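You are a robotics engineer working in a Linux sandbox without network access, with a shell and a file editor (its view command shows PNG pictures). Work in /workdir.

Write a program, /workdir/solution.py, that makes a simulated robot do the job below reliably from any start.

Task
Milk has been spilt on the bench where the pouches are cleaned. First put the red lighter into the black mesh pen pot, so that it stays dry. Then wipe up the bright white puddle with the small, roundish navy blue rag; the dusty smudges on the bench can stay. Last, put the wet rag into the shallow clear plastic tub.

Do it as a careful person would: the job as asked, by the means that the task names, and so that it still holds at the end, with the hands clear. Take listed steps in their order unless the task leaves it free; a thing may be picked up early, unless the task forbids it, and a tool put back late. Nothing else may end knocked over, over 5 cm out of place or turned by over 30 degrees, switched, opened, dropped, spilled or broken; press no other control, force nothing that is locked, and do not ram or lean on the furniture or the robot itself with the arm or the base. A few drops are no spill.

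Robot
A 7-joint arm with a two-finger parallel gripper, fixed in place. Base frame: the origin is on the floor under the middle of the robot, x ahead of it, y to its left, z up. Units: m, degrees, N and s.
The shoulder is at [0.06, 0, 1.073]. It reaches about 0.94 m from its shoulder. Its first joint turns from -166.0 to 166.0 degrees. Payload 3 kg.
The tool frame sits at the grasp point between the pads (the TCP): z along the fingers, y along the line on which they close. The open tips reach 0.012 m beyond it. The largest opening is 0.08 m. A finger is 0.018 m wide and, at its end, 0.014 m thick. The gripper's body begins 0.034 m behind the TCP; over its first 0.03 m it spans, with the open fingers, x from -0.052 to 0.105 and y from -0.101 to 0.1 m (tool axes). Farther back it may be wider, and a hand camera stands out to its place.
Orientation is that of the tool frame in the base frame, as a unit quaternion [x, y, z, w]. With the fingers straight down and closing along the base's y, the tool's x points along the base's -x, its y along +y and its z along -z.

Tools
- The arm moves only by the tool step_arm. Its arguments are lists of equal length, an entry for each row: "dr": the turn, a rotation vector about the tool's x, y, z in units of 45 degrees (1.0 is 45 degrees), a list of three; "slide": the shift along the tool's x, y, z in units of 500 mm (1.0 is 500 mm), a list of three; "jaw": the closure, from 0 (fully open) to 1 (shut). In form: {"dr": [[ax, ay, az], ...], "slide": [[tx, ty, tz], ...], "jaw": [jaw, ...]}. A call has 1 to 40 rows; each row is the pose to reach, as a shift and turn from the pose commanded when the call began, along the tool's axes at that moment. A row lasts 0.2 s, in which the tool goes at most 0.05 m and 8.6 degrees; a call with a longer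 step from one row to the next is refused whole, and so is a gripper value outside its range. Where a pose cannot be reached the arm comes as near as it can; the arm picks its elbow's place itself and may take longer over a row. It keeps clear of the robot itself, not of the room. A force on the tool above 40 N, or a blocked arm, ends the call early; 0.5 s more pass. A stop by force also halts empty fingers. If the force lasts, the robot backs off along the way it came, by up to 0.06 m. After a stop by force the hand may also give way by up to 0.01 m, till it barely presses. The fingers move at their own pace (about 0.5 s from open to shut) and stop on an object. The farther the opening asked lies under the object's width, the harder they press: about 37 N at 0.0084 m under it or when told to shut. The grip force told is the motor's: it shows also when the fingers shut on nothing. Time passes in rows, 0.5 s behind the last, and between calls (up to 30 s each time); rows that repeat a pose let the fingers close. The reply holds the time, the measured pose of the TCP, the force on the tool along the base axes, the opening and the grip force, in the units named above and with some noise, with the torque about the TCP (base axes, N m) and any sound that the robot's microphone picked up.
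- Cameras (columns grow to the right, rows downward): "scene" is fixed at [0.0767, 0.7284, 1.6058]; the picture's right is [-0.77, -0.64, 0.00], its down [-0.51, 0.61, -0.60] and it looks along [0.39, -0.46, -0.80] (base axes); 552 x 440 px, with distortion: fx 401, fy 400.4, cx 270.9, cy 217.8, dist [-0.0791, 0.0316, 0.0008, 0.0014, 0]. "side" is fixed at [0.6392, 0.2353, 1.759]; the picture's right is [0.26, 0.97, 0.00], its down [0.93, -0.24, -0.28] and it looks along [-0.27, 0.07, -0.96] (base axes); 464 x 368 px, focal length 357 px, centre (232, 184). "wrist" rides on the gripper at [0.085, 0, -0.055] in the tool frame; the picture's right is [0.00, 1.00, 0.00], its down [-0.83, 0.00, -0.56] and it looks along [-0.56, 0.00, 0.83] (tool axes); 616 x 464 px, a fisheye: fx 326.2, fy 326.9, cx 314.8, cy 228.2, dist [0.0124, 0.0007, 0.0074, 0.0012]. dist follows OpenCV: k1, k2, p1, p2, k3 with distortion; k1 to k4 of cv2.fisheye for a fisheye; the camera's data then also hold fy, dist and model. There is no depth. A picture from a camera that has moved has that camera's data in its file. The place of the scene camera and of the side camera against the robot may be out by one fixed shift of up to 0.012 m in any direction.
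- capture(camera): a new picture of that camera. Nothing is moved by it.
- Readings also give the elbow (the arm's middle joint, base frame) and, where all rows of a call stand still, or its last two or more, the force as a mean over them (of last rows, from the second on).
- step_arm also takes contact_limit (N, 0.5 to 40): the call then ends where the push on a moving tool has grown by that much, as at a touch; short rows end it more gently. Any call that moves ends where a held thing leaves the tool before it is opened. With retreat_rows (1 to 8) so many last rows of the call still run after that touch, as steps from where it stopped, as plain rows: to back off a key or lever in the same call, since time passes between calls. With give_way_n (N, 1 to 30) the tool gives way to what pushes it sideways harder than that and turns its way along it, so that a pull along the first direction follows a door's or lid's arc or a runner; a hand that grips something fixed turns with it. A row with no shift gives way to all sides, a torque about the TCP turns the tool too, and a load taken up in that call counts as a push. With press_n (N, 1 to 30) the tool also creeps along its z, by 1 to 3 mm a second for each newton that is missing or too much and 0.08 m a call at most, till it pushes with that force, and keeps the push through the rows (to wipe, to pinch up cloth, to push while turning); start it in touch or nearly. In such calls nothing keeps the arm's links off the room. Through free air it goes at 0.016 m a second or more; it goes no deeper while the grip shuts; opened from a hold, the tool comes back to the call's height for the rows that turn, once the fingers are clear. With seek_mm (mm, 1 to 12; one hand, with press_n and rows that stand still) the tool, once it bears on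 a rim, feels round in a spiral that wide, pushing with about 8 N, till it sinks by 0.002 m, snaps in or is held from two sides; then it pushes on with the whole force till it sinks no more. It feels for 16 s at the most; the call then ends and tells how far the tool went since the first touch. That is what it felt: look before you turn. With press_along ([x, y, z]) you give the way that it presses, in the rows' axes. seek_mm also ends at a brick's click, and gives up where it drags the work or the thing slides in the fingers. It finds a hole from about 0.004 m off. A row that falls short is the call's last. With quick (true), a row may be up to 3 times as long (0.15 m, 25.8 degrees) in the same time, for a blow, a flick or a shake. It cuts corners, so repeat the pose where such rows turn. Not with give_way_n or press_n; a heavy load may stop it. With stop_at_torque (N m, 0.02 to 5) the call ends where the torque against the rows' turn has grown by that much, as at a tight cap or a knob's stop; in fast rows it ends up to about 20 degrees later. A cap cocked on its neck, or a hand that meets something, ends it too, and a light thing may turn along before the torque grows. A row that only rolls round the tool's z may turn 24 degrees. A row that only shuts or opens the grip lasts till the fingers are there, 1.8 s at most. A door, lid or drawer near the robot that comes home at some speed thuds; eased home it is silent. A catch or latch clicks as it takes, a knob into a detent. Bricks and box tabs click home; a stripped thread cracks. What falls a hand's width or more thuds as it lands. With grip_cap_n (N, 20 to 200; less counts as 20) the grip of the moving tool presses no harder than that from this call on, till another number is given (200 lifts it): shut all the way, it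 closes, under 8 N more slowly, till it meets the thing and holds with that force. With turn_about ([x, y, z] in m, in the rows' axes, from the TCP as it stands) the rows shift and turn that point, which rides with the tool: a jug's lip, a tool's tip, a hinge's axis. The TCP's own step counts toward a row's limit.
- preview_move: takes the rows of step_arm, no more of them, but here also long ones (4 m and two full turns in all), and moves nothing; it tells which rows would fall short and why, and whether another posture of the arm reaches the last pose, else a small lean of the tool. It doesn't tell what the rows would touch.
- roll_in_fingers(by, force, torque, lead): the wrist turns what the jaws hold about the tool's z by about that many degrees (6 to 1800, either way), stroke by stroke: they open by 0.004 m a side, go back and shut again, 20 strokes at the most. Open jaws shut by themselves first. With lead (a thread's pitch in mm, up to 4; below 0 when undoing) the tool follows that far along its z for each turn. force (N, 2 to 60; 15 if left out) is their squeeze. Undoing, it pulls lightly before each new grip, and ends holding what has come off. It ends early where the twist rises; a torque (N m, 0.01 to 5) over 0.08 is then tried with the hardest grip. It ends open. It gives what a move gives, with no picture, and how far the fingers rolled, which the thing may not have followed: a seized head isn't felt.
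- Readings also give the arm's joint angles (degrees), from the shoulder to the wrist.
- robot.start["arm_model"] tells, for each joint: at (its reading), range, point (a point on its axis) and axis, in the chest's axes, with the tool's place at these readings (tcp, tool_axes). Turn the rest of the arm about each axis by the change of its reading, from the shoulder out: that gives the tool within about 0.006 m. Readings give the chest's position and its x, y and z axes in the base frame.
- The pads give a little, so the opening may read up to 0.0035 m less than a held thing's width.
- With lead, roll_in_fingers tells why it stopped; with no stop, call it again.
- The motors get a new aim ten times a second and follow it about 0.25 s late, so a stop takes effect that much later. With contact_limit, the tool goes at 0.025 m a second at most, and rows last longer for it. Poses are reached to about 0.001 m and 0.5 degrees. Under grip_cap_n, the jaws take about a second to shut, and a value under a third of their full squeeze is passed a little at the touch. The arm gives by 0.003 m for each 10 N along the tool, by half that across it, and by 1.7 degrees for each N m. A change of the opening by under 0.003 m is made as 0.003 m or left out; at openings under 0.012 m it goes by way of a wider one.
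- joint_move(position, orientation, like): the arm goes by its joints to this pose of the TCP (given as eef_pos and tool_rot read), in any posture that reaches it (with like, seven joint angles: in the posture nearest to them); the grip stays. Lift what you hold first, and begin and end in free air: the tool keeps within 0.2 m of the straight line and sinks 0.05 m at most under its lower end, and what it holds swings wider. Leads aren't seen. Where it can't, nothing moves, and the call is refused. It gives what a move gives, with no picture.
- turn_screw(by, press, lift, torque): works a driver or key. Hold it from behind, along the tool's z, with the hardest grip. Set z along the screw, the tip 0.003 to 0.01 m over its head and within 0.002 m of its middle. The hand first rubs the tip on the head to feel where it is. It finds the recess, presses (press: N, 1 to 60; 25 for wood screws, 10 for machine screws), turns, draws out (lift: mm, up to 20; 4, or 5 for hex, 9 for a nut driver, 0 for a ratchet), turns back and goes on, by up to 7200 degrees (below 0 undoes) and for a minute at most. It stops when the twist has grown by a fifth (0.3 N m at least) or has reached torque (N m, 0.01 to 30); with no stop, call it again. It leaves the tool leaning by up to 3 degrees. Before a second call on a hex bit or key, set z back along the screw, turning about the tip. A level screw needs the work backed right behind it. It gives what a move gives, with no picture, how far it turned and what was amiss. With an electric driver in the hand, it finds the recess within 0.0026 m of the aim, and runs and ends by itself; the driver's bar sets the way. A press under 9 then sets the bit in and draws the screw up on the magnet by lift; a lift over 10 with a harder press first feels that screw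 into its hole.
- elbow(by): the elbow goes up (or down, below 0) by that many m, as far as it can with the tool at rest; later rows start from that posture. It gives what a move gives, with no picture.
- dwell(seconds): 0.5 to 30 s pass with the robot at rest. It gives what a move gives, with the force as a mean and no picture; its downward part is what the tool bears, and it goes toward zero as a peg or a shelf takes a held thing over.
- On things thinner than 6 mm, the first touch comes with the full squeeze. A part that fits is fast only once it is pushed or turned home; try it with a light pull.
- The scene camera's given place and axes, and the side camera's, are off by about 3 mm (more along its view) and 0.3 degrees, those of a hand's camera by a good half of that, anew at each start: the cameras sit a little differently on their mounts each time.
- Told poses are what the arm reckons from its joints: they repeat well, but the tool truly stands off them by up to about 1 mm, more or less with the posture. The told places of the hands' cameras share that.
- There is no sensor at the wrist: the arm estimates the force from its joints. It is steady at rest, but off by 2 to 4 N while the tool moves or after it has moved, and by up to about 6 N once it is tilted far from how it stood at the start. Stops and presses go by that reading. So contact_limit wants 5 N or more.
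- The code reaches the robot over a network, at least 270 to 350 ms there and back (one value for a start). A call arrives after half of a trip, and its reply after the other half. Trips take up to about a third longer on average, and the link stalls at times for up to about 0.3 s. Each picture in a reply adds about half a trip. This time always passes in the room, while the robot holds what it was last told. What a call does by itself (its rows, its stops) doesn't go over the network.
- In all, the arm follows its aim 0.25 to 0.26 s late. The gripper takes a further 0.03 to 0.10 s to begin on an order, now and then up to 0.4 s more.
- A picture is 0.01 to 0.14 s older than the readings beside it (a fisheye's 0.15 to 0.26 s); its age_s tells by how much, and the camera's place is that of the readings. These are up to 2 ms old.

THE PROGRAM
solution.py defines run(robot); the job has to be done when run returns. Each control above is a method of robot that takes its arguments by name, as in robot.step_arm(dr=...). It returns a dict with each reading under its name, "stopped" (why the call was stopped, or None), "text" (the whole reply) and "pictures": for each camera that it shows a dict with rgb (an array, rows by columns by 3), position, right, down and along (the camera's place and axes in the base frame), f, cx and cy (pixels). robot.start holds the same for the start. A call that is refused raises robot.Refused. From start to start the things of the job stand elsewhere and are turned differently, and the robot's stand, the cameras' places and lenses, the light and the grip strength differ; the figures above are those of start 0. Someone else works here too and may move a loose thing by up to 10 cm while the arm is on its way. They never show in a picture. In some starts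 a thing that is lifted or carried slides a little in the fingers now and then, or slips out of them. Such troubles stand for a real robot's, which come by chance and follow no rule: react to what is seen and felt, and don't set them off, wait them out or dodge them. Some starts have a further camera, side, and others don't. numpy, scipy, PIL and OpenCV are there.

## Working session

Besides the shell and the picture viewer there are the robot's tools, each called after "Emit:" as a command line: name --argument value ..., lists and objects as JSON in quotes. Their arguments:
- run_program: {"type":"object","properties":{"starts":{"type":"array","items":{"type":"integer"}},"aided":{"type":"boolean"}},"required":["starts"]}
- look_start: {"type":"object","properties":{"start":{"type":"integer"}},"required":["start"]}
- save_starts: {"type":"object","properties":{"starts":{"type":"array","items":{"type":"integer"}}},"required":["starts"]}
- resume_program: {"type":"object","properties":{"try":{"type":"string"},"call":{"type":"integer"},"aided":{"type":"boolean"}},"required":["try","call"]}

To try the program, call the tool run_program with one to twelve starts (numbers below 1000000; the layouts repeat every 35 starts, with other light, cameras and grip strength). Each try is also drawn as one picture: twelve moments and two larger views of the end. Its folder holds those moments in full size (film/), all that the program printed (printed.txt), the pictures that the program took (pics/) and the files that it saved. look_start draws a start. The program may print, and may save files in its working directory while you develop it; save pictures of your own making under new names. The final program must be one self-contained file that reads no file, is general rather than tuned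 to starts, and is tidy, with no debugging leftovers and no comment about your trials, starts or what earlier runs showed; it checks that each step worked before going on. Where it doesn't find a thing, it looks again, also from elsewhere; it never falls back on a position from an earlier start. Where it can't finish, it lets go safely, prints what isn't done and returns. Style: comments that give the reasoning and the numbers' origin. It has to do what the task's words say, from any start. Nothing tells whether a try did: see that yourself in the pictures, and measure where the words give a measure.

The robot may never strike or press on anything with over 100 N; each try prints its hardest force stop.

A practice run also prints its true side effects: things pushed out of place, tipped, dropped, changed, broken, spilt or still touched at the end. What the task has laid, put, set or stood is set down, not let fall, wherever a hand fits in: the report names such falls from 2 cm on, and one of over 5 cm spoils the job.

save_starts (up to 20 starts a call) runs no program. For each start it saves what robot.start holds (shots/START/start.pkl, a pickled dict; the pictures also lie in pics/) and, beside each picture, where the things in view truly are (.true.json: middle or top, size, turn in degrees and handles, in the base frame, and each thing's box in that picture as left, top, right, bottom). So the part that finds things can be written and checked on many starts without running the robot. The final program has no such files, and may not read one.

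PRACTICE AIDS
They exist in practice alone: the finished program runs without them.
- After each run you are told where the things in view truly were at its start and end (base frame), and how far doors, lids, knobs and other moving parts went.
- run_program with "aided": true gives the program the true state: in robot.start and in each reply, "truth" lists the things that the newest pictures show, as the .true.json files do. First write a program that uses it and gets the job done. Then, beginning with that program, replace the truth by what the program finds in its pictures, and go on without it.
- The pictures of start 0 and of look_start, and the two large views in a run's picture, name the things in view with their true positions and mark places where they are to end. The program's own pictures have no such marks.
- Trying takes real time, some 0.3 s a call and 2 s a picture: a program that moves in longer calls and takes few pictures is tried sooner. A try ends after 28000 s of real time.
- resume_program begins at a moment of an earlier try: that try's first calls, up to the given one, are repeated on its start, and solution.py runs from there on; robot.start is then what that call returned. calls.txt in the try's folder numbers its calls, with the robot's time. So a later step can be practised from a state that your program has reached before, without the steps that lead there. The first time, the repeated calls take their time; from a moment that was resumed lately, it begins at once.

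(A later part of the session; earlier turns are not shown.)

```bash
cd /workdir && cat src/3_plan.py src/4_grips.py
```

```text
# ---------------------------------------------------------------------------- hand and room

def axes_of(poses):
    """Rotation matrices whose columns are the tool's x, y and z."""
    return Rotation.from_euler("ZYX", poses[..., 3:] + [0, 180, 0], degrees=True).as_matrix()


def make_poses(xy, z, yaw, pitch=0.0, roll=0.0):
    return np.stack(np.broadcast_arrays(xy[..., 0], xy[..., 1], z, yaw, pitch, roll), -1)


def placed(points, poses):
    """Points of the tool frame in the base frame, for each pose."""
    return poses[..., None, :3] + points @ np.swapaxes(axes_of(poses), -1, -2)


def in_tool(points, poses):
    """Points of the base frame in the tool frame, for each pose."""
    return (points - poses[..., None, :3]) @ axes_of(poses)


def spaced(poses):
    """The same way in even steps of at most 0.025 m and 6 degrees."""
    steps = np.diff(poses, axis=0, prepend=poses[:1])
    along = np.cumsum(np.maximum(length(steps[:, :3]) / 0.025, length(steps[:, 3:]) / 6) + 1e-6)
    even = np.linspace(0, along[-1], int(along[-1]) + 3)
    return np.stack([np.interp(even, along, column) for column in poses.T], 1)


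def box(*ranges):
    """Points that fill a box, at most 0.02 m apart."""
    return combinations(*(np.linspace(a, b, int(abs(b - a) / 0.0201) + 2) for a, b in ranges))


def fingers(opening):
    """Tip and root of both fingers: 0.014 m thick at the end and twice that further up."""
    return [box((-half, half), (side * opening / 2, side * (opening / 2 + thickness)), z)
            for half, thickness, z in ((FINGER_HALF, 0.014, (-0.012, TIP)),
                                       (0.011, 0.028, (-0.034, -0.014)))
            for side in (-1, 1)]


PALM = [box((-0.02, 0.02), (y, y + 0.02), (-0.07, -0.034)) for y in np.arange(-0.1, 0.1, 0.02)]
HAND = np.vstack([
    box((-0.02, 0.02), (-0.101, 0.101), (-0.115, -0.034)),      # the gripper's body
    box((-0.052, -0.04), (-0.015, 0.015), (-0.085, -0.045)),    # the block on its back
    box((0.075, 0.108), (-0.02, 0.02), (-0.087, -0.052)),       # the camera
    box((0.04, 0.06), (-0.01, 0.01), (-0.1, -0.08)),            # its stalk
    *(at_height(0.045 * heading(np.arange(0, 360, 30)), z) for z in np.arange(-0.31, -0.11, 0.032)),
])
LYING_LIGHTER = box(*zip(-LIGHTER_HALF, LIGHTER_HALF), (BENCH, BENCH + LIGHTER_THICKNESS))
LIGHTER_HEAD = np.array([[-LIGHTER_HALF[0], 0, BENCH + LIGHTER_THICKNESS / 2]])
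# Pinched in its middle, the rag hangs as a fold that runs along the tool's x.
HANGING_RAG = box((-0.06, 0.06), (-0.03, 0.03), (0.0, 0.08))


def hold_at(along, yaw, pitch):
    """A hold is the hand's pose at a lighter that lies at the origin with its foot towards x."""
    return np.array([along, 0, grip_height(pitch), yaw, pitch, 0])


def grip_height(pitch):
    """As low as the tips go without touching: the pose may be off by 1 mm."""
    return tip_height(pitch) + 0.0018


def tip_height(pitch, roll=0.0, opening=0.0):
    """The TCP's height at which the lowest corner of a fingertip meets the bench."""
    pitch, roll = np.radians(np.abs(pitch)), np.radians(np.abs(roll))
    return (BENCH + FINGER_HALF * np.sin(pitch)
            + np.cos(pitch) * (TIP * np.cos(roll) + (opening / 2 + 0.014) * np.sin(roll)))


def wrist_of(poses):
    """The wrist's centre and joint 7 at the poses, each for two postures, and joint 6.

    The arm picks its elbow itself. To lean the hand sideways it either swings the elbow
    or rolls the forearm, so the true posture lies between these two.
    """
    axes = axes_of(poses)
    x, z = axes[..., 0], axes[..., 2]
    flange = poses[:, :3] - WRIST_BACK * z
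    left = at_height(heading(bearing(flange) + 90), 0)
    swung = unit(np.cross(left, z))
    span = flange + WRIST_ASIDE * swung - SHOULDER
    cosine = (length(span) ** 2 + FOREARM ** 2 - UPPER_ARM ** 2) / (2 * length(span) * FOREARM)
    dip = np.arccos(np.clip(cosine, -1, 1)) + np.radians(FOREARM_KINK)
    forearm = Rotation.from_rotvec(left * dip[:, None]).apply(unit(span))
    rolled = unit(np.cross(np.cross(forearm, z), z))
    rolled *= np.sign((rolled * swung).sum(-1, keepdims=True))
    aside = np.array([swung, rolled])
    turn = np.degrees(np.arctan2((np.cross(aside, x) * z).sum(-1), (aside * x).sum(-1)))
    upright = bearing(poses) - poses[:, 3]
    bend = np.degrees(np.arctan2((np.cross(forearm, z) * left).sum(-1), (forearm * z).sum(-1)))
    return flange + WRIST_ASIDE * aside, upright + wrap(turn - upright), bend


def strain(poses):
    """A cost that grows near the arm's limits.

    These are its full stretch, its full fold (0.21 m from shoulder to wrist), joint 7's
    stops (-209 and 119) and joint 6's (-33).
    """
    wrist, turn, bend = wrist_of(poses)
    span = length(wrist - SHOULDER)
    return (shortfall(UPPER_ARM + FOREARM - span.max(0), 0.006, 0.035) + shortfall(span.min(0), 0.23, 0.29)
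            + shortfall(164 - np.abs(turn + 45).max(0), 8, 30) + shortfall(bend + 33, 5, 25))


def shortfall(value, least, ample):
    """A cost that is 0 for an ample value, 4 for the least one and endless below that."""
    return np.where(value < least, np.inf, 4 * (np.maximum(ample - value, 0) / (ample - least)) ** 2)


def cheapest(cost, what):
    if not np.isfinite(cost).any():
        raise Setback(f"found no room for the hand to {what}")
    LOG("cheapest", what, float(np.min(cost)), int(np.isfinite(cost).sum()), len(cost))
    return int(np.argmin(cost))


class Room:
    """What stands on the bench, and which poses and ways that leaves to the hand."""

    def __init__(self, views, centre, pot, tub, lighter, puddle):
        self.pot, self.tub, self.failed = pot, tub, []
        self.grid = grid = Grid(centre, 0.6, 0.005)
        self.to_milk = grid.gap(puddle.points)
        bench = find_bench(views, grid, puddle.points)
        self.to_edge = grid.depth(bench)
        to_known = np.min([self.to_edge, self.to_milk, box_distance(in_frame(grid.xy, lighter), LIGHTER_HALF)], 0)
        # A pouch may hang over the tub's rim.
        heights = carve_heights(views, grid, (to_known > 0.01) & (self.to_pot(grid.xy) > 0)
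                                & (self.to_tub(grid.xy) > -0.02), lighter)
        self.to_tall = grid.depth(heights == 0)
        # Chalk and the like: whatever is white, too low for the hull and no part of the job.
        known = np.minimum(to_known, self.to_tub(grid.xy)) < 0.012
        self.to_small = grid.depth(known | ~(mosaic(views, "white", grid, BENCH + 0.005, "uncovered") > 0.5))
        taken = np.arange(0, 0.32, grid.cell) < heights[..., None]
        # Signed distance from the hull, whose skin lies half a cell outside the taken cells.
        self.field = grid.cell * np.where(taken, 0.5 - ndimage.distance_transform_edt(taken),
                                          ndimage.distance_transform_edt(~taken) - 0.5)
        LOG("heights", heights, quiet=True)

    def to_pot(self, xy):
        return length(xy - self.pot.xy) - POT_RADIUS

    def to_tub(self, xy):
        return box_distance(in_frame(xy, self.tub), TUB_HALF)

    def distance(self, points, into=None):
        """From points to the nearest of the hull, the tub's walls and the pot.

        What the hand reaches into has just been measured: the pot is then left out, and
        a third of the usual gap will do at the tub.
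        """
        xy, height = points[..., :2], points[..., 2] - BENCH
        cells = [*np.moveaxis(self.grid.index(xy), -1, 0), height / self.grid.cell]
        hull = ndimage.map_coordinates(self.field, cells, order=1, mode="nearest")
        tub = np.hypot(self.to_tub(xy), np.maximum(height - TUB_HEIGHT, 0))
        pot = np.hypot(np.maximum(self.to_pot(xy), 0), np.maximum(height - POT_HEIGHT, 0))
        nearest = np.minimum(hull, 3 * tub if into == "tub" else tub)
        return nearest if into == "pot" else np.minimum(nearest, pot)

    def clearance(self, poses, opening, load=(), into=None):
        """The least gap round the hand, its load and the wrist (a ball of 0.07 m)."""
        hand = placed(HAND, poses)
        ends = placed(np.vstack([*fingers(opening), *load]), poses)
        wrist = wrist_of(poses)[0]
        return np.min([self.distance(hand, into).min(1), self.distance(ends, into).min(1),
                       self.distance(wrist).min(0) - 0.07, 2 * (hand[..., 2].min(1) - BENCH - 0.005)], 0)

    def cost(self, poses, opening, load=(), into=None, base=0.0):
        """The base cost plus what tight spots and awkward postures add; endless if impossible."""
        cost = base + strain(poses)
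        for pose in self.failed:
            cost += 10 * ((length(poses[:, :2] - pose[:2]) < 0.04) & (length(poses[:, 3:] - pose[3:]) < 15))
        possible = np.flatnonzero(np.isfinite(cost))
        for part in (possible[k:k + 1000] for k in range(0, len(possible), 1000)):
            cost[part] += 2 * shortfall(self.clearance(poses[part], opening, load, into), 0.004, 0.028)
        return cost

    def choose(self, what, poses, opening, base, load=(), into=None):
        """The index of the cheapest pose. Those whose base cost rules them out are skipped."""
        cost, order = np.full(len(poses), np.inf), np.argsort(base)
        for part in np.array_split(order, len(order) // 1000 + 1):
            if len(part) and base[part[0]] < cost.min():
                cost[part] = self.cost(poses[part], opening, load, into, base[part])
        return cheapest(cost, what)

    def route(self, start, goal, opening, load=(), risk=None):
        """Poses from start to goal, each as low as the hand and its load pass freely.

        With a map of risk, the way bends round the places where the load should not land.
        """
        s = np.linspace(0, 1, 41)[:, None]
        xy = start[:2] + s * (goal[:2] - start[:2])
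        if risk is not None:
            bends = combinations(*[np.linspace(-0.15, 0.15, 13)] * 2)
            ways = xy + 4 * s * (1 - s) * bends[:, None]
            beyond = length(ways - SHOULDER[:2]) > length(xy - SHOULDER[:2]).max() + 0.001
            toll = 1 + self.grid.read(risk, ways) + 100 * beyond
            xy = ways[np.argmin((toll * length(np.gradient(ways, axis=1))).sum(1))]
        level = min(start[2], goal[2]) if load else start[2] + s[:, 0] * (goal[2] - start[2])
        midway = np.minimum(5 * np.minimum(s, 1 - s), 1)
        best, least = None, np.inf
        # Where a turn would overstretch the arm, the hand is stood up and drawn in meanwhile.
        for ease in (0.0, 0.5, 1.0):
            for begin, end in ((0, 1), (0.4, 1), (0, 0.6), (0.3, 0.7)):     # when to turn on the way
                angles = start[3:] + np.clip((s - begin) / (end - begin), 0, 1) * (goal[3:] - start[3:])
                angles[:, 1:] *= 1 - ease * midway
                poses = spaced(make_poses(xy - 0.08 * ease * midway * heading(bearing(xy)), level, *angles.T))
                poses[[0, -1]] = start, goal
                poses = self.lifted(poses, opening, load)
                strains = np.minimum(strain(poses), 50)
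                added = max(strains.max() - strains[[0, -1]].clip(0, 4).max(), 0) + strains.mean()
                cost = (poses[:, 2].max() + poses[:, 2].mean() + 0.02 * added + 0.03 * ease
                        + (0.03 if load else 0.3) * (begin - end))
                if cost < least:
                    best, least, easy = poses, cost, added < 1.5
            if easy:
                break
        LOG("route", strain(best[1:-1]).max(), ease, self.clearance(best, opening, load).min(), quiet=True)
        # The arm rounds corners unless it rests in them for a row.
        return [best[0], *best, best[-1], goal]

    def lifted(self, poses, opening, load):
        """The poses of a way, raised until each has a gap of 0.025 m.

        Next to a tight start or goal, the way may be nearly as tight as they are.
        """
        ends = poses[[0, -1]]
        wanted = np.min([gap - 0.002 + 0.2 * length(poses[:, :2] - end[:2])
                         for gap, end in zip(self.clearance(ends, opening, load), ends)], 0).clip(None, 0.025)
        for part in load:
            poses[:, 2] += np.maximum(BENCH + 0.015 - placed(part, poses)[..., 2].min(1), 0)
        steps = low = np.arange(len(poses))
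        while len(low):
            low = low[(self.clearance(poses[low], opening, load) < wanted[low]) & (poses[low, 2] < BENCH + 0.35)]
            poses[low, 2] += 0.01
        # Each height is reached one pose early, by a ramp of at most 0.03 m a pose.
        poses[:, 2] = (ndimage.maximum_filter1d(poses[:, 2], 3) - 0.03 * np.abs(steps - steps[:, None])).max(1)
        return poses
# ---------------------------------------------------------------------------- choice of poses

FOOT_GRIP = LIGHTER_HALF[0] - 0.008     # the pads' middle from the lighter's middle
RAG_OPENING = 0.048                     # gathers a fold that fills the pads
TUB_OPENING = 0.012                     # from 0.02 m on, the fingers jam between the tub's walls
RAG_CARRY = BENCH + 0.115               # the hanging rag then clears the bench by 0.035 m

Grip = namedtuple("Grip", "pose opening hold cost")
Nudge = namedtuple("Nudge", "start end cost")


def yaws_at(xy, step=15):
    """The yaws that joint 7 allows over a place."""
    return bearing(xy) + np.arange(-105, 196, step)


def camera_pose(room, angles, eye, target, load=()):
    """A pose from which the hand camera, at or near eye, has the target in its middle.

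    Of such poses, one near the given yaw, pitch and roll is preferred.
    """
    pull, yaw, pitch, roll = combinations(np.arange(0, 0.2, 0.025), yaws_at(eye),
                                          range(-10, 41, 10), range(-20, 21, 10)).T
    poses = make_poses(eye[:2] - pull[:, None] * heading(bearing(eye)), eye[2], yaw, pitch, roll)
    axes = axes_of(poses)
    miss = np.degrees(length(axes @ CAMERA_AXIS - unit(at_height(target, BENCH) - poses[:, :3])))
    poses[:, :3] -= axes @ CAMERA_PLACE
    cost = (miss / 14) ** 2 + pull / 0.01 + length(poses[:, 3:] - angles) / 60 + (roll / 25) ** 2
    if room is None:
        return poses[cheapest(cost + strain(poses), "look")]
    return poses[room.choose("look", poses, OPENING, cost, load)]


def fingertip_cost(room, rag, poses, opening):
    """Keeps open fingers that go down to the bench out of the milk, the rag and the chalk."""
    tips = placed(np.vstack(fingers(opening)[:2]), poses)[..., :2]
    spare = np.min([room.to_milk, room.to_small, room.grid.gap(rag.points)], 0)
    return 3 * shortfall(room.grid.read(spare, tips).min(1), -0.001, 0.012)


def foot_grips(room, rag, xy, yaw, pitch):
    """Poses that take lighters by the foot, leaning over it, and their costs.

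    The fingers do not fit into the pot. Held like this and tilted the other way, the
    lighter reaches down inside it by nearly its whole length, and its key is not touched.
    """
    poses = make_poses(xy + FOOT_GRIP * heading(yaw), grip_height(pitch), yaw, pitch)
    base = (38 - pitch) / 6 + fingertip_cost(room, rag, poses, 0.04)
    return poses, room.cost(poses, 0.04, base=base)


def plan_foot_grip(room, rag, lighter):
    yaw, pitch = combinations(lighter.yaw + np.array([-360, 0, 360]), range(20, 39, 3)).T
    poses, cost = foot_grips(room, rag, lighter.xy, yaw, pitch)
    k = np.argmin(cost)
    return Grip(poses[k], 0.04, hold_at(FOOT_GRIP, 0, pitch[k]), cost[k])


def spine(xy, yaw):
    """Five points along each of the lighters with these middles and yaws."""
    return xy[..., None, :] + np.linspace(-1, 1, 5)[:, None] * LIGHTER_HALF[0] * heading(yaw)[..., None, :]


def plan_plain_grip(room, rag, lighter):
    """Any grip that lifts the lighter.

    Beside a pouch the jaws may have to come down askew; they then swing it into line.
    """
    along, skew, flip, pitch = combinations([0.0, 0.012, 0.024], range(-30, 31, 10),
                                            range(-360, 361, 180), range(-20, 31, 10)).T
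    xy, yaw = lighter.xy + along[:, None] * heading(lighter.yaw), lighter.yaw + skew
    poses = make_poses(xy, grip_height(pitch), yaw + flip, pitch)
    swung = spine(xy - along[:, None] * heading(yaw), yaw)
    spare = room.grid.read(np.minimum(room.to_milk, room.to_tall), swung).min(1)
    cost = (skew / 20) ** 2 + (pitch / 20) ** 2 + along / 0.03 + np.where(skew, 2 * shortfall(spare, 0.016, 0.03), 0)
    openings = np.where(np.abs(skew) > 10, 0.052, 0.04)
    for opening in np.unique(openings):
        same = openings == opening
        cost[same] = room.cost(poses[same], opening, base=cost[same] + fingertip_cost(room, rag, poses[same], opening))
    k = np.argmin(cost)
    return Grip(poses[k], openings[k], hold_at(along[k], flip[k], pitch[k]), cost[k])


def plan_nudge(room, rag, lighter):
    """A sideways push with the shut fingertips after which the lighter can be gripped."""
    spare = np.min([room.to_milk, room.to_small, room.to_edge, room.to_tall, room.to_pot(room.grid.xy)], 0)
    skew, flip, pitch = combinations(range(-30, 31, 10), range(-360, 361, 180), range(-28, 29, 7)).T
    # The tips (0.018 by 0.028 m) come down 0.003 m short of the lighter's flank.
    behind = LIGHTER_HALF[1] + 0.003 + np.abs(heading(skew)) @ [FINGER_HALF, 0.014]
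    nudges = []
    for end, side, stroke in combinations([-1, 0, 1], [-1, 1], [0.02, 0.035]):
        way = lighter.yaw + 90 * side
        # Pushed at one end it turns, by about 1 degree a mm, and its middle goes half as far.
        pushed = Thing(lighter.xy + stroke / (1 + abs(end)) * heading(way), lighter.yaw + 1000 * stroke * end * side)
        xy = lighter.xy + 0.035 * end * heading(lighter.yaw) - behind[:, None] * heading(way)
        poses = make_poses(xy, grip_height(pitch), way + skew + flip, pitch)
        poses[:, :2] -= (axes_of(poses) @ [0, 0, TIP])[:, :2]
        after = (plan_plain_grip(room, rag, pushed).cost / 2
                 + shortfall(room.grid.read(spare, spine(*pushed)).min(), 0.016, 0.03))
        cost = room.cost(poses, 0.0, base=after + (skew / 30) ** 2 + (pitch / 40) ** 2
                         + fingertip_cost(room, rag, poses, 0.0))
        start = poses[np.argmin(cost)]
        nudges.append(Nudge(start, start + np.pad((stroke + 0.003) * heading(way), (0, 4)), cost.min()))
    return min(nudges, key=lambda nudge: nudge.cost)


def plan_relay(room, rag, grip):
    """A pose that lays the held lighter on a dry, open spot, turned to suit the foot grip."""
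    spare = np.min([room.to_edge, room.to_milk - 0.01, room.to_small, room.grid.gap(rag.points) + 0.01,
                    room.to_tub(room.grid.xy), room.to_pot(room.grid.xy)], 0)
    shift, load = np.arange(-0.24, 0.25, 0.03), in_tool(LYING_LIGHTER, grip.hold)
    options = combinations(grip.pose[0] + shift, grip.pose[1] + shift, yaws_at(grip.pose, 20))
    options = options[room.grid.read(spare, options[:, :2]) > 0.05]
    poses = make_poses(options[:, :2], grip.pose[2], options[:, 2], grip.pose[4])
    middle = placed(load, poses).mean(1)[:, :2]
    yaw = bearing(middle) + 45 + wrap(poses[:, 3] - grip.hold[3] - bearing(middle) - 45)
    base = (foot_grips(room, rag, middle, yaw, 35)[1] + shortfall(room.grid.read(spare, middle), 0.045, 0.07)
            + length(poses[:, :2] - grip.pose[:2]) / 0.06 + np.abs(poses[:, 3] - grip.pose[3]) / 120)
    return poses[room.choose("lay the lighter down", poses, 0.04, base, [load])]


def plan_pot_entry(room, start, hold):
    """The poses with the held lighter's head over the pot's middle, and with the fingertips in it.

    The fingertips have only 6 mm of play in the rim, so they go in at its very middle. The
    head may then hang up to 0.026 m aside.
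    """
    yaw, pitch = combinations(yaws_at(room.pot.xy), range(-54, 22, 3)).T
    poses = make_poses(room.pot.xy, BENCH + POT_HEIGHT, yaw, pitch)
    head = axes_of(poses) @ in_tool(LIGHTER_HEAD, hold)[0]
    over = poses + 0.03 * UP - np.pad(head, ((0, 0), (0, 3)))
    poses[:, :2] -= (axes_of(poses) @ [0, 0, 0.003])[:, :2]
    base = (shortfall(-length(head[:, :2]), -0.026, -0.012) + shortfall(-head[:, 2], 0.04, 0.06)
            + np.minimum(strain(over), 4) + (pitch / 30) ** 2 + np.abs(yaw - start[3]) / 120
            + 2 * np.maximum(heading(yaw - bearing(poses))[:, 0], 0) ** 4)  # a straight wrist steers badly
    k = room.choose("reach the pot", poses, 2 * LIGHTER_HALF[1], base, into="pot")
    return over[k], poses[k]


def plan_pinch(room, start, rag):
    """The pose in which the open fingertips stand on the rag, as near its middle as may be."""
    shift = np.linspace(-0.036, 0.036, 7)
    dx, dy, yaw, pitch = combinations(shift, shift, yaws_at(rag.xy), range(-20, 21, 5)).T
    poses = make_poses(rag.xy + np.stack([dx, dy], 1), tip_height(pitch) + 0.002, yaw, pitch)
    tips = placed(np.array([[0, -RAG_OPENING / 2, TIP], [0, RAG_OPENING / 2, TIP]]), poses)[..., :2]
    base = ((np.hypot(dx, dy) / 0.012) ** 2 + (pitch / 10) ** 2 + np.abs(yaw - start[3]) / 240
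            + np.abs(yaw - bearing(poses)) / 120 + room.grid.read(room.grid.gap(rag.points), tips).sum(1) / 0.01)
    # If the rag lies over the tub's rim, the wall must not get between or under the fingers.
    to_wall = room.to_tub(placed(np.vstack(fingers(RAG_OPENING) + fingers(0.0)), poses)[..., :2])
    base[np.maximum(to_wall.min(1), -to_wall.max(1)) < 0.003] = np.inf
    return poses[room.choose("take the rag", poses, RAG_OPENING, base, into="tub")]


def plan_wipe(room, start, milk):
    """Corners of the wiping path: over the landing, the landing, and three lanes over the milk."""
    centre = (milk.min(0) + milk.max(0)) / 2
    radius = length(milk - centre).max()
    # The rag spreads some 0.045 m round the fingers, and should land on dry bench.
    landing, end, lane = radius + 0.055, radius + 0.015, max(0.55 * radius, 0.012)
    pattern = np.array([(-landing - 0.025, 0), (-landing, 0), (end, 0), (end, lane),
                        (-end, lane), (-end, -lane), (end, -lane)])
    way, yaw, pitch = combinations(bearing(centre) + np.arange(0, 360, 15), yaws_at(centre), [-12, 0, 12]).T
    xy = centre + pattern @ heading(np.stack([way, way + 90], 1))
    paths = make_poses(xy, tip_height(pitch)[:, None] + 0.003, yaw[:, None], pitch[:, None])
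    spare = np.min([room.grid.read(np.minimum(room.to_edge + 0.02, room.to_small), xy),
                    room.to_pot(xy), room.to_tub(xy)], 0)
    base = shortfall(spare, 0.035, 0.09) + (3 * heading(way - yaw)[:, :1] ** 2  # the fold goes broadside on
                                            + (np.abs(pitch) / 6 + np.abs(yaw - start[3]) / 120)[:, None])
    cost = room.cost(paths.reshape(-1, 6), 0.0, base=base.ravel()).reshape(base.shape).max(1)
    return paths[cheapest(cost, "wipe")]


def plan_glance(room, start, xy, top, risk):
    """A pose from which the camera sees a place past the hanging rag.

    The rag hides 20 degrees to either side and the picture ends at 54, so the place is put
    at 38 degrees: 0.15 m aside from 0.19 m above.
    """
    side, yaw, pitch = combinations([-0.15, 0.15], yaws_at(xy), [-10, 0, 10]).T
    poses = make_poses(xy + side[:, None] * heading(yaw + 90), top + 0.135, yaw, pitch)
    base = (length(poses[:, :2] - start[:2]) / 0.1 + np.abs(yaw - start[3]) / 60 + np.abs(pitch) / 10
            + room.grid.read(risk, poses[:, :2]) / 3)
    return poses[room.choose("look past the rag", poses, 0.0, base, [HANGING_RAG])]


def plan_put_aside(room, start, taken, risk):
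    """A pose that lays the held thing on a harmless spot, just as it lay when it was taken."""
    shift = np.arange(-0.3, 0.31, 0.04)
    options = combinations(start[0] + shift, start[1] + shift, yaws_at(start, 30))
    poses = make_poses(options[:, :2], taken[2], options[:, 2], taken[4])
    base = (room.grid.read(risk, options[:, :2]) + length(options[:, :2] - start[:2]) / 0.1
            + np.abs(options[:, 2] - start[3]) / 120)
    return poses[room.choose("put down what it holds", poses, 0.04, base)]


def plan_tub_entry(room, start):
    """The pose that lays the rag on the tub's floor, with its fold along the tub if there is room.

    Laid across, the fold still goes in if its middle is taken right down.
    """
    along, across, skew, flip, pitch, roll, rise = combinations(
        np.linspace(-0.03, 0.03, 7), [-0.007, 0, 0.007], range(-90, 90, 10), [-180, 0, 180],
        range(-36, 25, 12), [-12, 0, 12], [0, 0.008, 0.02, 0.035, 0.05]).T
    tub = room.tub
    yaw = bearing(tub.xy) + wrap(tub.yaw - bearing(tub.xy), 180) + flip + skew
    xy = tub.xy + along[:, None] * heading(tub.yaw) + across[:, None] * heading(tub.yaw + 90)
    poses = make_poses(xy, BENCH + TIP + 0.012 + rise, yaw, pitch, roll)
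    crosswise = heading(skew)[:, 1] ** 2
    base = (np.abs(along) / 0.008 + np.abs(across) / 0.003 + 10 * crosswise + (pitch / 18) ** 2
            + (roll / 12) ** 2 + rise / 0.008 * (1 + 3 * crosswise) + (rise / 0.02) ** 2 + np.abs(poses[:, 3] - start[3]) / 180)
    return poses[room.choose("reach the tub", poses, TUB_OPENING, base, into="tub")]
```

```bash
cd /workdir && cat src/5_job.py && cat dev/tail.py && cat dev/faults.py && cat dev/ed.py
```

```text
# ---------------------------------------------------------------------------- the arm

class Arm:
    """Moves the tool through poses given in the base frame."""

    def __init__(self, robot):
        self.robot, self.opening = robot, OPENING
        self._note(robot.start)

    def _note(self, reply):
        position, self.width = np.array(reply["eef_pos"], float), reply["grip_width"]
        upturned = Rotation.from_quat(reply["tool_rot"]) * Rotation.from_rotvec([0, np.pi, 0])
        yaw, pitch, roll = upturned.as_euler("ZYX", degrees=True)
        about = bearing(position) - reply["joint angles"][6]    # tells the yaw's whole turns
        self.pose = np.array([*position, about + wrap(yaw - about), pitch, -roll])
        return reply["stopped"]

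    def unfold(self, pose):
        """Goes by the joints into the plain elbow-up posture, which later moves then keep."""
        like = [bearing(pose), 15, 0, 95, 0, 70, bearing(pose) - pose[3]]
        self._note(self.robot.joint_move(position=pose[:3].tolist(), like=[float(q) for q in like],
                                         orientation=Rotation.from_matrix(axes_of(pose)).as_quat().tolist()))

    def follow(self, poses, step=0.03, **options):
        """Rows of at most step m and 7 degrees through the poses; returns why it stopped, if it did."""
        rows = [self.pose]
        for pose in poses:
            turn = np.degrees(Rotation.from_matrix(axes_of(rows[-1]).T @ axes_of(pose)).magnitude())
            count = max(length(pose[:3] - rows[-1][:3]) / step, max(turn, length(pose[3:] - rows[-1][3:])) / 7)
            rows += list(np.linspace(rows[-1], pose, int(count) + 2)[1:])
        for first in range(1, len(rows), 40):
            part, axes = np.array(rows[first:first + 40]), axes_of(self.pose)
            if "press_n" in options:
                options["press_along"] = (-axes[2]).tolist()    # straight down
            stopped = self._note(self.robot.step_arm(
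                dr=(Rotation.from_matrix(axes.T @ axes_of(part)).as_rotvec() / (np.pi / 4)).tolist(),
                slide=((part[:, :3] - self.pose[:3]) @ axes / 0.5).tolist(),
                jaw=[float(1 - self.opening / OPENING)] * len(part), **options))
            if stopped:
                return stopped
            # A row that is out of reach ends the call too. Pressing changes the height.
            error = self.pose - part[-1]
            if length(error[:2 if "press_n" in options else 3]) > 0.008 or length(wrap(error[3:])) > 3:
                return "it fell short"
        return None

    def feel_down(self, pose):
        """Goes down gently to a pose, or until the hand touches; returns how far it stayed above.

        The joints' friction can pass for a touch, so a stop only counts if it comes again
        at the same height.
        """
        before = np.inf
        while self.follow([pose], 0.005, contact_limit=6) and pose[2] + 0.002 < self.pose[2] < before - 0.003:
            before = self.pose[2]
        return self.pose[2] - pose[2]

    def stay(self, rows, **options):
        return self.follow([self.pose] * rows, **options)

    def jaws(self, opening, rows=3, **options):
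        self.opening = opening
        self.stay(rows, **options)


# ---------------------------------------------------------------------------- the job

class Job:
    """The steps of the job. Each can be begun again from wherever a setback left things."""

    def __init__(self, robot):
        self.robot, self.arm = robot, Arm(robot)
        self.room = self.tint = self.lighter = self.rag = self.puddle = self.milk = None
        self.held = self.grip = self.carry = None
        self.mount = np.zeros(6)
        self.lost = set()       # the things that are no longer where they were last seen
        self.doubted = {}       # where a close look last failed to show each of them
        self.centre = self.first_guess()
        self.detours = iter([12, -24, 60, -100, 150, -200])

    # Looking.

    def first_guess(self):
        """The middle of the work: the rag if a start picture shows it, else where they look."""
        views = [View(picture) for picture in self.robot.start["pictures"].values()]
        for view in views:
            rag = find_rag([view], SHOULDER[:2], REACH)
            if rag is not None:
                return rag.xy
        eye, along = views[0].eye, views[0].axes[2]
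        return SHOULDER[:2] + EASY_REACH * heading(bearing(eye + along * (BENCH - eye[2]) / along[2]))

    def picture(self):
        hand = [placed(part, self.arm.pose) for part in fingers(self.arm.width) + PALM]
        return View(self.robot.capture(camera="wrist")["pictures"]["wrist"], self.tint, hand, self.mount)

    def look_at(self, xy, top=BENCH):
        """A picture of a place: from 0.26 m straight above, or past the rag if that is held."""
        if self.held == "rag":
            self.travel(plan_glance(self.room, self.arm.pose, xy, top, self.risk()))
        else:
            self.travel(camera_pose(self.room, self.arm.pose[3:], at_height(xy, BENCH + 0.26), xy, self.load()))
        if not self.held and self.arm.opening < OPENING:
            self.arm.jaws(OPENING, 1)   # so that the fingers hide less
        return self.picture()

    def scan(self):
        """Seven views in two rows, from 0.39 m up; the far row looks down the pouches' fronts."""
        way, far = bearing(self.centre), length(self.centre - SHOULDER[:2])
        turns = np.array([22, 0, -22, -24, -8, 8, 24]) * (1 if bearing(self.arm.pose) > way else -1)
        views = []
        for turn, out in zip(turns, [-0.2] * 3 + [0.03] * 4):
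            eye, target = (SHOULDER[:2] + (far + r) * heading(way + turn) for r in (out, out / 2 - 0.03))
            # The camera only gets as far as the second row on the hand's outer side.
            angles = [way + turn + (120 if out > 0 else 15), 30, 0]
            pose = camera_pose(None, angles, at_height(eye, BENCH + 0.39), target)
            if views:
                self.arm.follow([pose], 0.045)
            else:
                self.rise(pose[2])
                self.arm.unfold(pose)
            views.append(self.picture())
        return views

    def survey(self):
        views = self.scan()
        self.mount += find_mount(views, self.centre)
        views = [View(view.picture, None, view.hand, self.mount) for view in views]
        for _ in range(3):
            pot, tub, lighter, rag = (find(views, self.centre, 0.55)
                                      for find in (find_pot, find_tub, find_lighter, find_rag))
            # What every view shows at a slant of over 25 degrees gets one from above as well.
            remote = [thing.xy for thing in (pot, tub, lighter)
                      if thing and min(length(view.eye[:2] - thing.xy) for view in views) > 0.18]
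            for xy in remote:
                self.arm.follow([camera_pose(None, self.arm.pose[3:], at_height(xy, BENCH + 0.39), xy)], 0.045)
                views.append(self.picture())
            if not remote:
                break
        puddle = tub and find_puddle(views, self.centre, 0.55, tub)
        for name, thing in zip(("pot", "tub", "lighter", "rag", "puddle"), (pot, tub, lighter, rag, puddle)):
            if thing is None:
                self.centre = SHOULDER[:2] + EASY_REACH * heading(bearing(self.centre) + next(self.detours))
                raise Setback(f"did not see the {name}")
        self.lighter, self.rag, self.puddle, self.milk = lighter, rag, puddle, puddle.points
        self.room = Room(views, self.centre, pot, tub, lighter, puddle)
        # Close-ups show too little bench to tell its colour from.
        self.tint = np.median([view.tint for view in views], 0)

    def search(self, name, find, near, top=BENCH):
        """Looks for a thing where it was last seen, then round about, then all over the bench."""
        for aim in [near, *(near + 0.08 * heading(bearing(near) + np.array([100, -100])))]:
            thing = find([self.look_at(aim, top)], near, 0.2)
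            if thing:
                break
        else:
            thing = find(self.scan(), self.centre, 0.55)
        if not thing:
            raise Setback(f"did not see the {name}")
        if length(thing.xy - aim) > 0.04:
            thing = find([self.look_at(thing.xy, top)], thing.xy, 0.05) or thing
        self.lost.discard(name)
        return thing

    def missing(self, name):
        self.lost.add(name)
        return Setback(f"the {name} is not where it was")

    def expect(self, name, thing, seen):
        """Stops short of going down if the last look does not show a thing in its place.

        That look is cramped by the hand. Once a search with a clear view has found the
        thing in that very place again, it is the search that counts.
        """
        if not seen and length(thing.xy - self.doubted.get(name, np.inf)) > 0.008:
            self.doubted[name] = thing.xy
            raise self.missing(name)

    def mind_pot(self, view):
        """Stops short of going down if the picture shows that the pot has been moved."""
        pot = find_pot([view], self.room.pot.xy, 0.12)
        if pot and length(pot.xy - self.room.pot.xy) > 0.015:
            self.room.pot = pot
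            raise self.missing("pot")

    # Moving.

    def load(self):
        """What the fingers hold, as points of the tool frame."""
        if self.held == "lighter":
            return [in_tool(LYING_LIGHTER, self.grip.hold)]
        return [HANGING_RAG] if self.held else []

    def risk(self):
        """How bad each place on the bench is for the held thing to be carried over."""
        room, xy = self.room, self.room.grid.xy
        hazards = [(room.to_edge, 20), (room.to_tall, 5), (room.to_small, 5)]
        hazards += [(room.to_milk, 20), (room.to_tub(xy), 5)] if self.held == "lighter" else [(room.to_pot(xy), 20)]
        return sum(weight * np.clip(1 - gap / 0.08, 0, 1) for gap, weight in hazards)

    def move(self, poses, step):
        """A move that has to arrive. If it does not, poses like its goal are shunned from then on."""
        stopped = self.arm.follow(poses, step)
        self.check_hold()
        if stopped:
            self.room.failed.append(poses[-1])
            self.lost.add("pot")    # it may have been put in the way
            self.rise(BENCH + POT_HEIGHT + 0.03)
            raise Setback(f"a move ended early: {stopped}")

    def travel(self, goal):
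        arm = self.arm
        if self.held:
            self.move(self.room.route(arm.pose, goal, arm.width, self.load(), self.risk()), 0.03)
        else:
            self.move(self.room.route(arm.pose, goal, max(arm.width, arm.opening)), 0.04)

    def rise(self, z):
        if z > self.arm.pose[2] + 0.002:
            self.arm.follow([self.arm.pose + (z - self.arm.pose[2]) * UP], 0.015)

    def set_down(self, pose):
        """Lowers the held thing to a pose, or until it touches, lets go and draws back."""
        self.travel(pose + 0.025 * UP)
        self.arm.feel_down(pose)
        self.arm.jaws(0.04)
        self.held = None
        self.rise(pose[2] + 0.04)

    def put_aside(self):
        self.set_down(plan_put_aside(self.room, self.arm.pose, self.grip.pose, self.risk()))

    def check_hold(self):
        """Notices when the fingers have come together on nothing."""
        if self.held and self.arm.width < {"lighter": 0.006, "rag": 0.001}[self.held]:
            name, self.held = self.held, None
            self.lost.add(name)
            raise Setback(f"the {name} is not in the fingers")

    def attempt(self, step, tries):
        for left in reversed(range(tries)):
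            try:
                return step()
            except (Setback, self.robot.Refused) as trouble:
                if not left:
                    raise
                print(f"{trouble}; trying again")
            with suppress(Setback):
                self.check_hold()
            self.rise(BENCH + 0.05)

    # The lighter.

    def reach_lighter(self, pose, opening):
        """Comes over the lighter, makes sure that it is still there, and goes down to the pose."""
        arm = self.arm
        arm.opening = opening
        self.travel(pose + 0.045 * UP)
        view = self.picture()
        self.mind_pot(view)
        self.expect("lighter", self.lighter, lighter_is_at(view, self.lighter))
        self.lost.add("lighter")
        self.move([pose + 0.025 * UP], 0.015)
        if arm.feel_down(pose) > 0.004:
            self.room.failed.append(pose)
            raise Setback("the hand met something on its way down to the lighter")

    def take_lighter(self, grip):
        self.reach_lighter(grip.pose, grip.opening)
        self.arm.jaws(0.0)
        self.held, self.grip = "lighter", grip
        self.check_hold()
        self.move([grip.pose + 0.025 * UP], 0.01)

    def nudge_lighter(self, nudge):
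        self.reach_lighter(nudge.start, 0.0)
        self.arm.follow([nudge.end], 0.005)
        self.rise(nudge.end[2] + 0.04)

    def fetch_lighter(self):
        """Ends holding the lighter by its foot. Where there is no room for that, it is moved first."""
        room, rag = self.room, self.rag
        foot = plan_foot_grip(room, rag, self.lighter)
        for _ in range(3):
            LOG("foot grip", foot.pose, foot.cost)
            if foot.cost < 7:       # about that of passing 0.008 m from the hull
                break
            other = plan_plain_grip(room, rag, self.lighter)
            if other.cost > 4:
                other = min(other, plan_nudge(room, rag, self.lighter), key=lambda plan: plan.cost)
            LOG("other", other)
            if foot.cost <= other.cost + 5:     # more handling has its own risks
                break
            if isinstance(other, Grip):
                spot = plan_relay(room, rag, other)
                self.take_lighter(other)
                self.set_down(spot)
            else:
                self.nudge_lighter(other)
            self.lighter = self.search("lighter", find_lighter, self.arm.pose[:2])
            foot = plan_foot_grip(room, rag, self.lighter)
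        if not np.isfinite(foot.cost):
            raise Setback("found no room for the hand at the lighter")
        self.take_lighter(foot)

    def come_over_pot(self):
        """Brings the lighter's head over the pot, however it has slid in the fingers on the way.

        Returns the poses over the pot and in it.
        """
        arm, room = self.arm, self.room
        for _ in range(3):
            try:
                over, inside = plan_pot_entry(room, arm.pose, self.grip.hold)
            except Setback:
                self.put_aside()    # to be gripped anew
                raise
            LOG("entry", inside)
            self.travel(over)
            view = self.picture()
            self.expect("pot", room.pot, rim_is_at(view, room.pot))
            hold = find_hold(view, arm.pose, self.grip.hold)
            # The picture places the head to within about 0.008 m.
            if hold is None or length(np.ptp(in_tool(LIGHTER_HEAD, np.array([hold, self.grip.hold])), axis=0)) < 0.012:
                break
            self.grip = self.grip._replace(hold=hold)
        return over, inside

    def lower_into_pot(self):
        arm = self.arm
        over, inside = self.come_over_pot()
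        above = arm.feel_down(inside)
        self.check_hold()
        if above > 0.012:
            arm.follow([over], 0.015)
            self.lost.add("pot")
            self.put_aside()
            raise Setback("the hand met something on its way into the pot")
        # Open, the fingers could jam in the rim and lift the pot, so they narrow again first.
        width = arm.width
        arm.jaws(width + 0.007)
        self.held = None
        arm.jaws(width + 0.003, 1)
        self.rise(inside[2] + 0.06)

    def lighter_in_pot(self):
        room = self.room
        view = self.look_at(room.pot.xy)
        pot = find_pot([view], room.pot.xy, 0.03)
        if not pot:
            raise self.missing("pot")
        room.pot, grid = pot, Grid(pot.xy, POT_RADIUS, 0.001)
        red = (view.lay("red", grid, BENCH + POT_HEIGHT / 2) > 0.5) & (room.to_pot(grid.xy) < 0)
        LOG("red in pot", red.sum())
        return red.sum() * grid.cell ** 2 > 1e-4

    def stow_lighter(self):
        room, last = self.room, self.arm.pose[:2]
        if "pot" in self.lost:
            room.pot = self.search("pot", find_pot, room.pot.xy)
        if not self.held:
            if "lighter" in self.lost:
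                if room.to_pot(last) < 0.07 and self.lighter_in_pot():
                    return
                self.lighter = self.search("lighter", find_lighter, last)
            self.fetch_lighter()
        self.lower_into_pot()
        if not self.lighter_in_pot():
            raise Setback("the lighter is not to be seen in the pot")

    # The rag.

    def take_rag(self):
        """Stands the open fingertips on the rag and gathers a fold between them."""
        arm = self.arm
        if "rag" in self.lost:
            self.rag = self.search("rag", find_rag, arm.pose[:2])
        pose = plan_pinch(self.room, arm.pose, self.rag)
        arm.opening = RAG_OPENING
        self.travel(pose + 0.07 * UP)
        view = self.picture()
        self.mind_pot(view)
        seen = find_rag([view], self.rag.xy, 0.12)
        LOG("rag", self.rag.xy, seen and seen.xy, pose)
        self.expect("rag", self.rag, seen and length(seen.xy - self.rag.xy) < 0.02)
        self.lost.add("rag")
        self.move([pose + 0.015 * UP], 0.02)
        arm.feel_down(pose + 0.003 * UP)
        arm.stay(5, press_n=6)
        arm.jaws(0.0, 2, press_n=6)
        self.held, self.grip = "rag", Grip(pose, RAG_OPENING, None, 0.0)
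        self.carry = RAG_CARRY + length(pose[:2] - self.rag.xy)     # off its middle, it hangs lower
        self.rise(self.carry)
        self.check_hold()

    def milk_left(self):
        grid = Grid(self.puddle.xy, 0.1, 0.001)
        white = self.look_at(self.puddle.xy).lay("white", grid, BENCH, "uncovered")
        near = grid.gap(self.puddle.points)
        LOG("milk", (white > 0.5)[near < 0.02].sum(), np.isnan(white)[near < 0.003].mean())
        blobs = grid.blobs((white > 0.5) & (near < 0.02), 6e-6)
        return grid.xy[np.any(blobs, 0)] if blobs else None

    def wipe(self):
        arm = self.arm
        if not self.held:
            self.take_rag()
        over, landing, *lanes = plan_wipe(self.room, arm.pose, self.milk)
        self.travel(over + (self.carry - over[2]) * UP)
        arm.follow([landing + 0.007 * UP], 0.015)
        arm.stay(5, press_n=5)
        stopped = arm.follow([pose + (arm.pose[2] - pose[2]) * UP for pose in lanes], 0.015, press_n=5)
        self.rise(self.carry)
        self.check_hold()
        left = self.milk_left()
        if left is not None:
            self.milk = left
            raise Setback("some milk is left" + (f" ({stopped})" if stopped else ""))

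    def rag_in_tub(self):
        room = self.room
        view = self.look_at(room.tub.xy)
        if not tub_is_at(view, room.tub):
            room.tub = find_tub([view], room.tub.xy, 0.12) or room.tub
        rag = find_rag([view], room.tub.xy, 0.12, BENCH + TUB_HEIGHT)
        LOG("in tub", rag and (np.mean(room.to_tub(rag.points) < 0.004), room.to_tub(rag.points).max()))
        return rag and np.mean(room.to_tub(rag.points) < 0.004) > 0.9

    def stow_rag(self):
        arm, room = self.arm, self.room
        if not self.held:
            if room.to_tub(arm.pose[:2]) < 0.07 and self.rag_in_tub():
                return
            self.take_rag()
        if "tub" in self.lost:
            room.tub = self.search("tub", find_tub, room.tub.xy, BENCH + TUB_HEIGHT)
        entry = plan_tub_entry(room, arm.pose)
        LOG("tub entry", entry, in_frame(entry[:2], room.tub), wrap(entry[3] - room.tub.yaw, 180))
        self.travel(entry + (self.carry + TUB_HEIGHT - 0.015 - entry[2]) * UP)
        self.expect("tub", room.tub, tub_is_at(self.picture(), room.tub))
        arm.follow([entry + 0.04 * UP], 0.012)
        arm.feel_down(entry)
        arm.jaws(TUB_OPENING, 1)
        self.held = None
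        self.rise(BENCH + TUB_HEIGHT + 0.004)
        arm.jaws(0.028, 1)
        self.rise(RAG_CARRY)
        if not self.rag_in_tub():
            raise Setback("the rag does not lie within the tub")

    def let_go(self):
        """Leaves the hand empty and clear of the bench."""
        with suppress(Setback, self.robot.Refused):
            self.attempt(lambda: self.held and self.put_aside(), 3)
        if self.held:
            self.arm.feel_down(self.arm.pose + (self.grip.pose[2] - self.arm.pose[2]) * UP)
            self.arm.jaws(0.04)
        self.rise(BENCH + 0.25)


def run(robot):
    job = Job(robot)
    steps = [("finding the things", job.survey, 6), ("the lighter into the pot", job.stow_lighter, 8),
             ("wiping up the milk", job.wipe, 8), ("the rag into the tub", job.stow_rag, 6)]
    try:
        while steps:
            job.attempt(*steps[0][1:])
            steps.pop(0)
        print("done")
    except (Setback, robot.Refused) as trouble:
        print(f"{trouble}. Not done: {', '.join(name for name, _, _ in steps)}")
    job.let_go()


import pickle, time, traceback
np.set_printoptions(precision=4, suppress=True, linewidth=200)
_log = []
def LOG(*a, quiet=False):
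    if a[0] != 'heights': _log.append('   ' + ' '.join(str(x) for x in a))
class _Rec:
    def __init__(s, r): s.r = r; s.start = r.start; s.Refused = r.Refused; s.calls = []
    def __getattr__(s, n):
        def f(**k):
            try: o = getattr(s.r, n)(**k)
            except s.r.Refused as e:
                s.calls.append((n, k, str(e))); _log.append(f'{n} REFUSED {e}'); raise
            s.calls.append((n, k, o))
            x = {a: b for a, b in k.items() if a not in ('dr', 'slide', 'jaw', 'press_along', 'position', 'orientation', 'like')}
            if 'eef_pos' in o:
                _log.append(f"{len(s.calls)} {n[:5]} {len(k.get('jaw', []))} {x or ''} t{o['clock']} p{o['eef_pos']} F{o['contact_force']} w{o['grip_width']}/{o['finger_force']} q{np.round(o['joint angles']).astype(int).tolist()} {o['stopped'] or ''} {o.get('sound') or o.get('heard') or ''}")
            else: _log.append(f'{len(s.calls)} {n} {x}')
            return o
        return f
_run = run
def run(robot):
    r = _Rec(robot)
    try: _run(r)
    except Exception: print(traceback.format_exc()[-900:])
    finally:
        open('log.txt', 'w').write('\n'.join(_log) + '\n'); pickle.dump((r.start, r.calls), open('rec.pkl', 'wb'))
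_print = print
def print(*a): _log.append('>> ' + ' '.join(map(str, a))); _print(*a)

# practice only: my own injected faults, to exercise the recovery paths
_run2 = run
def run(robot):
    rng = np.random.default_rng(int(np.asarray(robot.start['pictures']['wrist']['rgb']).sum()))
    survey, travel, stow = Job.survey, Job.travel, plan_tub_entry
    plan = dict(moved=rng.choice(['tub', 'rag']), drop=int(rng.integers(1, 4)), askew=True)
    print('FAULTS', plan)
    def shifted(t):
        d = rng.uniform(0.05, 0.09) * heading(bearing(t.xy) + 180 + rng.uniform(-70, 70))
        return Patch(t.xy + d, t.points + d) if isinstance(t, Patch) else Thing(t.xy + d, t.yaw + rng.uniform(-20, 20))
    def survey2(s):
        survey(s)
        if plan['moved'] == 'rag': s.rag = shifted(s.rag)
        else: setattr(s.room, plan['moved'], shifted(getattr(s.room, plan['moved'])))
    def travel2(s, goal):
        if s.held == 'rag':
            plan['drop'] -= 1
            if plan['drop'] == 0:
                way = s.room.route(s.arm.pose, goal, s.arm.width, s.load(), s.risk())
                s.arm.follow(way[:int(len(way) * rng.uniform(0.4, 0.95))])
                s.arm.jaws(0.04); s.arm.jaws(0.0); print('DROPPED at', s.arm.pose[:3])
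                s.check_hold()
        travel(s, goal)
    feel = Arm.feel_down
    def feel2(s, pose):
        if plan['askew'] and s.opening == 0 and 0.001 < s.width < 0.012:
            plan['askew'] = False
            pose = pose + np.pad(0.04 * heading(pose[3] + 90 + rng.uniform(-30, 30)), (0, 4)); pose[2] = BENCH + 0.075
            s.follow([s.pose + 0.08 * UP, pose + 0.08 * UP, pose]); print('ASKEW')
        return feel(s, pose)
    Job.survey, Job.travel, Arm.feel_down = survey2, travel2, feel2
    _run2(robot)
def edit(f,pairs):
    f='/workdir/src/'+f; s=open(f).read()
    for p in pairs:
        if len(p)==2:
            assert s.count(p[0])==1,(f,p[0],s.count(p[0])); s=s.replace(p[0],p[1])
        else:
            a=s.index(p[0]); b=s.index(p[1],a+1) if p[1] else len(s); s=s[:a]+p[2]+s[b:]
    open(f,'w').write(s)
```

```bash
cd /workdir && ls; ls runs 2>/dev/null | tail -30; cat dev/sum.sh dev/lg.sh; for r in $(ls -d */01[4567]* 2>/dev/null); do echo $r $(grep -h '^   pot ' $r/log.txt | sed 's/.*) //' | cut -c1-4 | tr '\n' ' '); done
```

```text
build.py
dev
pics
runs
shots
solution.py
src
start0
014_start2
014_start3
014_start5
014_start7
015_start35
015_start36
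015_start37
015_start38
015_start39
015_start40
015_start42
015_start45
015_start46
015_start47
015_start48
015_start52
016_start35
016_start71
016_start73
016_start76
016_start78
016_start79
016_start82
016_start84
017_start70
017_start74
017_start78
017_start79
017_start82
017_start88
#!/bin/bash
# sum.sh prefix pattern...
p=$1; shift
for d in /workdir/runs/$p*; do echo -n "${d##*/}: "; grep -E "${1:-^   (milk|hold|rim|in tub|red in)|>>}" $d/log.txt | sed -e "s/{'camera': 'wrist'}//; s/Thing(xy=array//; s/step_ //; s/np.float64//g; s/array//g; s/; trying again//" | sed -E 's/([0-9]\.[0-9]{3})[0-9]+/\1/g; s/ +/ /g' | cut -c1-170 | tr '\n' ';'; echo; done
#!/bin/bash
# lg.sh run from-pattern [count]
sed -n "/$2/,\$p" /workdir/runs/$1/log.txt | grep -v -e 'cheapest look 0' -e '^   bar' -e '^   white' | sed -e "s/{'camera': 'wrist'}//; s/Thing(xy=array//; s/step_ //; s/np.float64//g; s/contact_limit/cl/" | cut -c1-165 | head -${3:-40}
runs/014_start10 0.57 0.09 0.10 0.87 0.01
runs/014_start11 0.45 0.0 0.05 0.12 0.79 0.06
runs/014_start13 0.59 0.0 0.0 0.03 0.88 0.04
runs/014_start15 0.56 0.0 0.78 0.0
runs/014_start16 0.52 0.0 0.10 0.80 0.05
runs/014_start17 0.60 0.09 0.89 0.04
runs/014_start18 0.52 0.16 0.80 0.03
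runs/014_start19 0.56 0.04 0.85 0.21
runs/014_start2 0.49 0.03 0.03 0.21 0.85 0.00
runs/014_start3 0.60 0.09 0.09 0.08 0.85 0.02
runs/014_start5 0.59 0.0 0.0 0.84 0.04
runs/014_start7 0.45 0.0 0.64 0.0
runs/015_start35 0.21 0.25 0.21 0.18 0.54 0.31 0.46 0.27
runs/015_start36 0.43 0.04 0.80 0.04
runs/015_start37 0.62 0.03 0.25 0.09 0.89 0.01
runs/015_start38 0.47 0.11 0.82 0.02
runs/015_start39 0.42 0.10 0.10 0.09 0.85 0.03
runs/015_start40 0.55 0.0 0.00 0.82 0.01
runs/015_start42 0.53 0.0 0.84 0.0
runs/015_start45 0.64 0.09 0.85 0.02
runs/015_start46 0.59 0.0 0.04 0.05 0.81 0.06
runs/015_start47 0.57 0.08 0.87 0.02
runs/015_start48 0.55 0.0 0.74 0.02
runs/015_start52 0.53 0.10 0.80 0.04
runs/016_start35 0.61 0.00 0.65 0.43 0.85 0.02 0.05
runs/016_start71 0.63 0.05 0.86 0.02
runs/016_start73 0.64 0.10 0.85 0.03 0.0
runs/016_start76 0.65 0.15 0.06 0.83 0.02 0.04
runs/016_start78 0.58 0.0 0.0 0.0 0.0 0.0 0.0 0.0 0.0
runs/016_start79 0.63 0.05
runs/016_start82 0.61 0.07 0.63 0.54 0.82 0.00 0.05 0.13
runs/016_start84 0.64 0.05 0.62 0.55 0.83 0.04 0.16
runs/017_start70 0.62 0.05 0.86 0.05 0.03 0.04 0.19 0.20
runs/017_start74 0.63 0.08 0.08 0.90 0.25 0.03 0.0 0.22 0.24
runs/017_start78 0.59 0.0 0.80 0.0 0.0 0.0 0.33
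runs/017_start79 0.64 0.05 0.23 0.83 0.07 0.07
runs/017_start82 0.60 0.11 0.13 0.08 0.89 0.02 0.02 0.11
runs/017_start88 0.62 0.15 0.80 0.11 0.03 0.12
```

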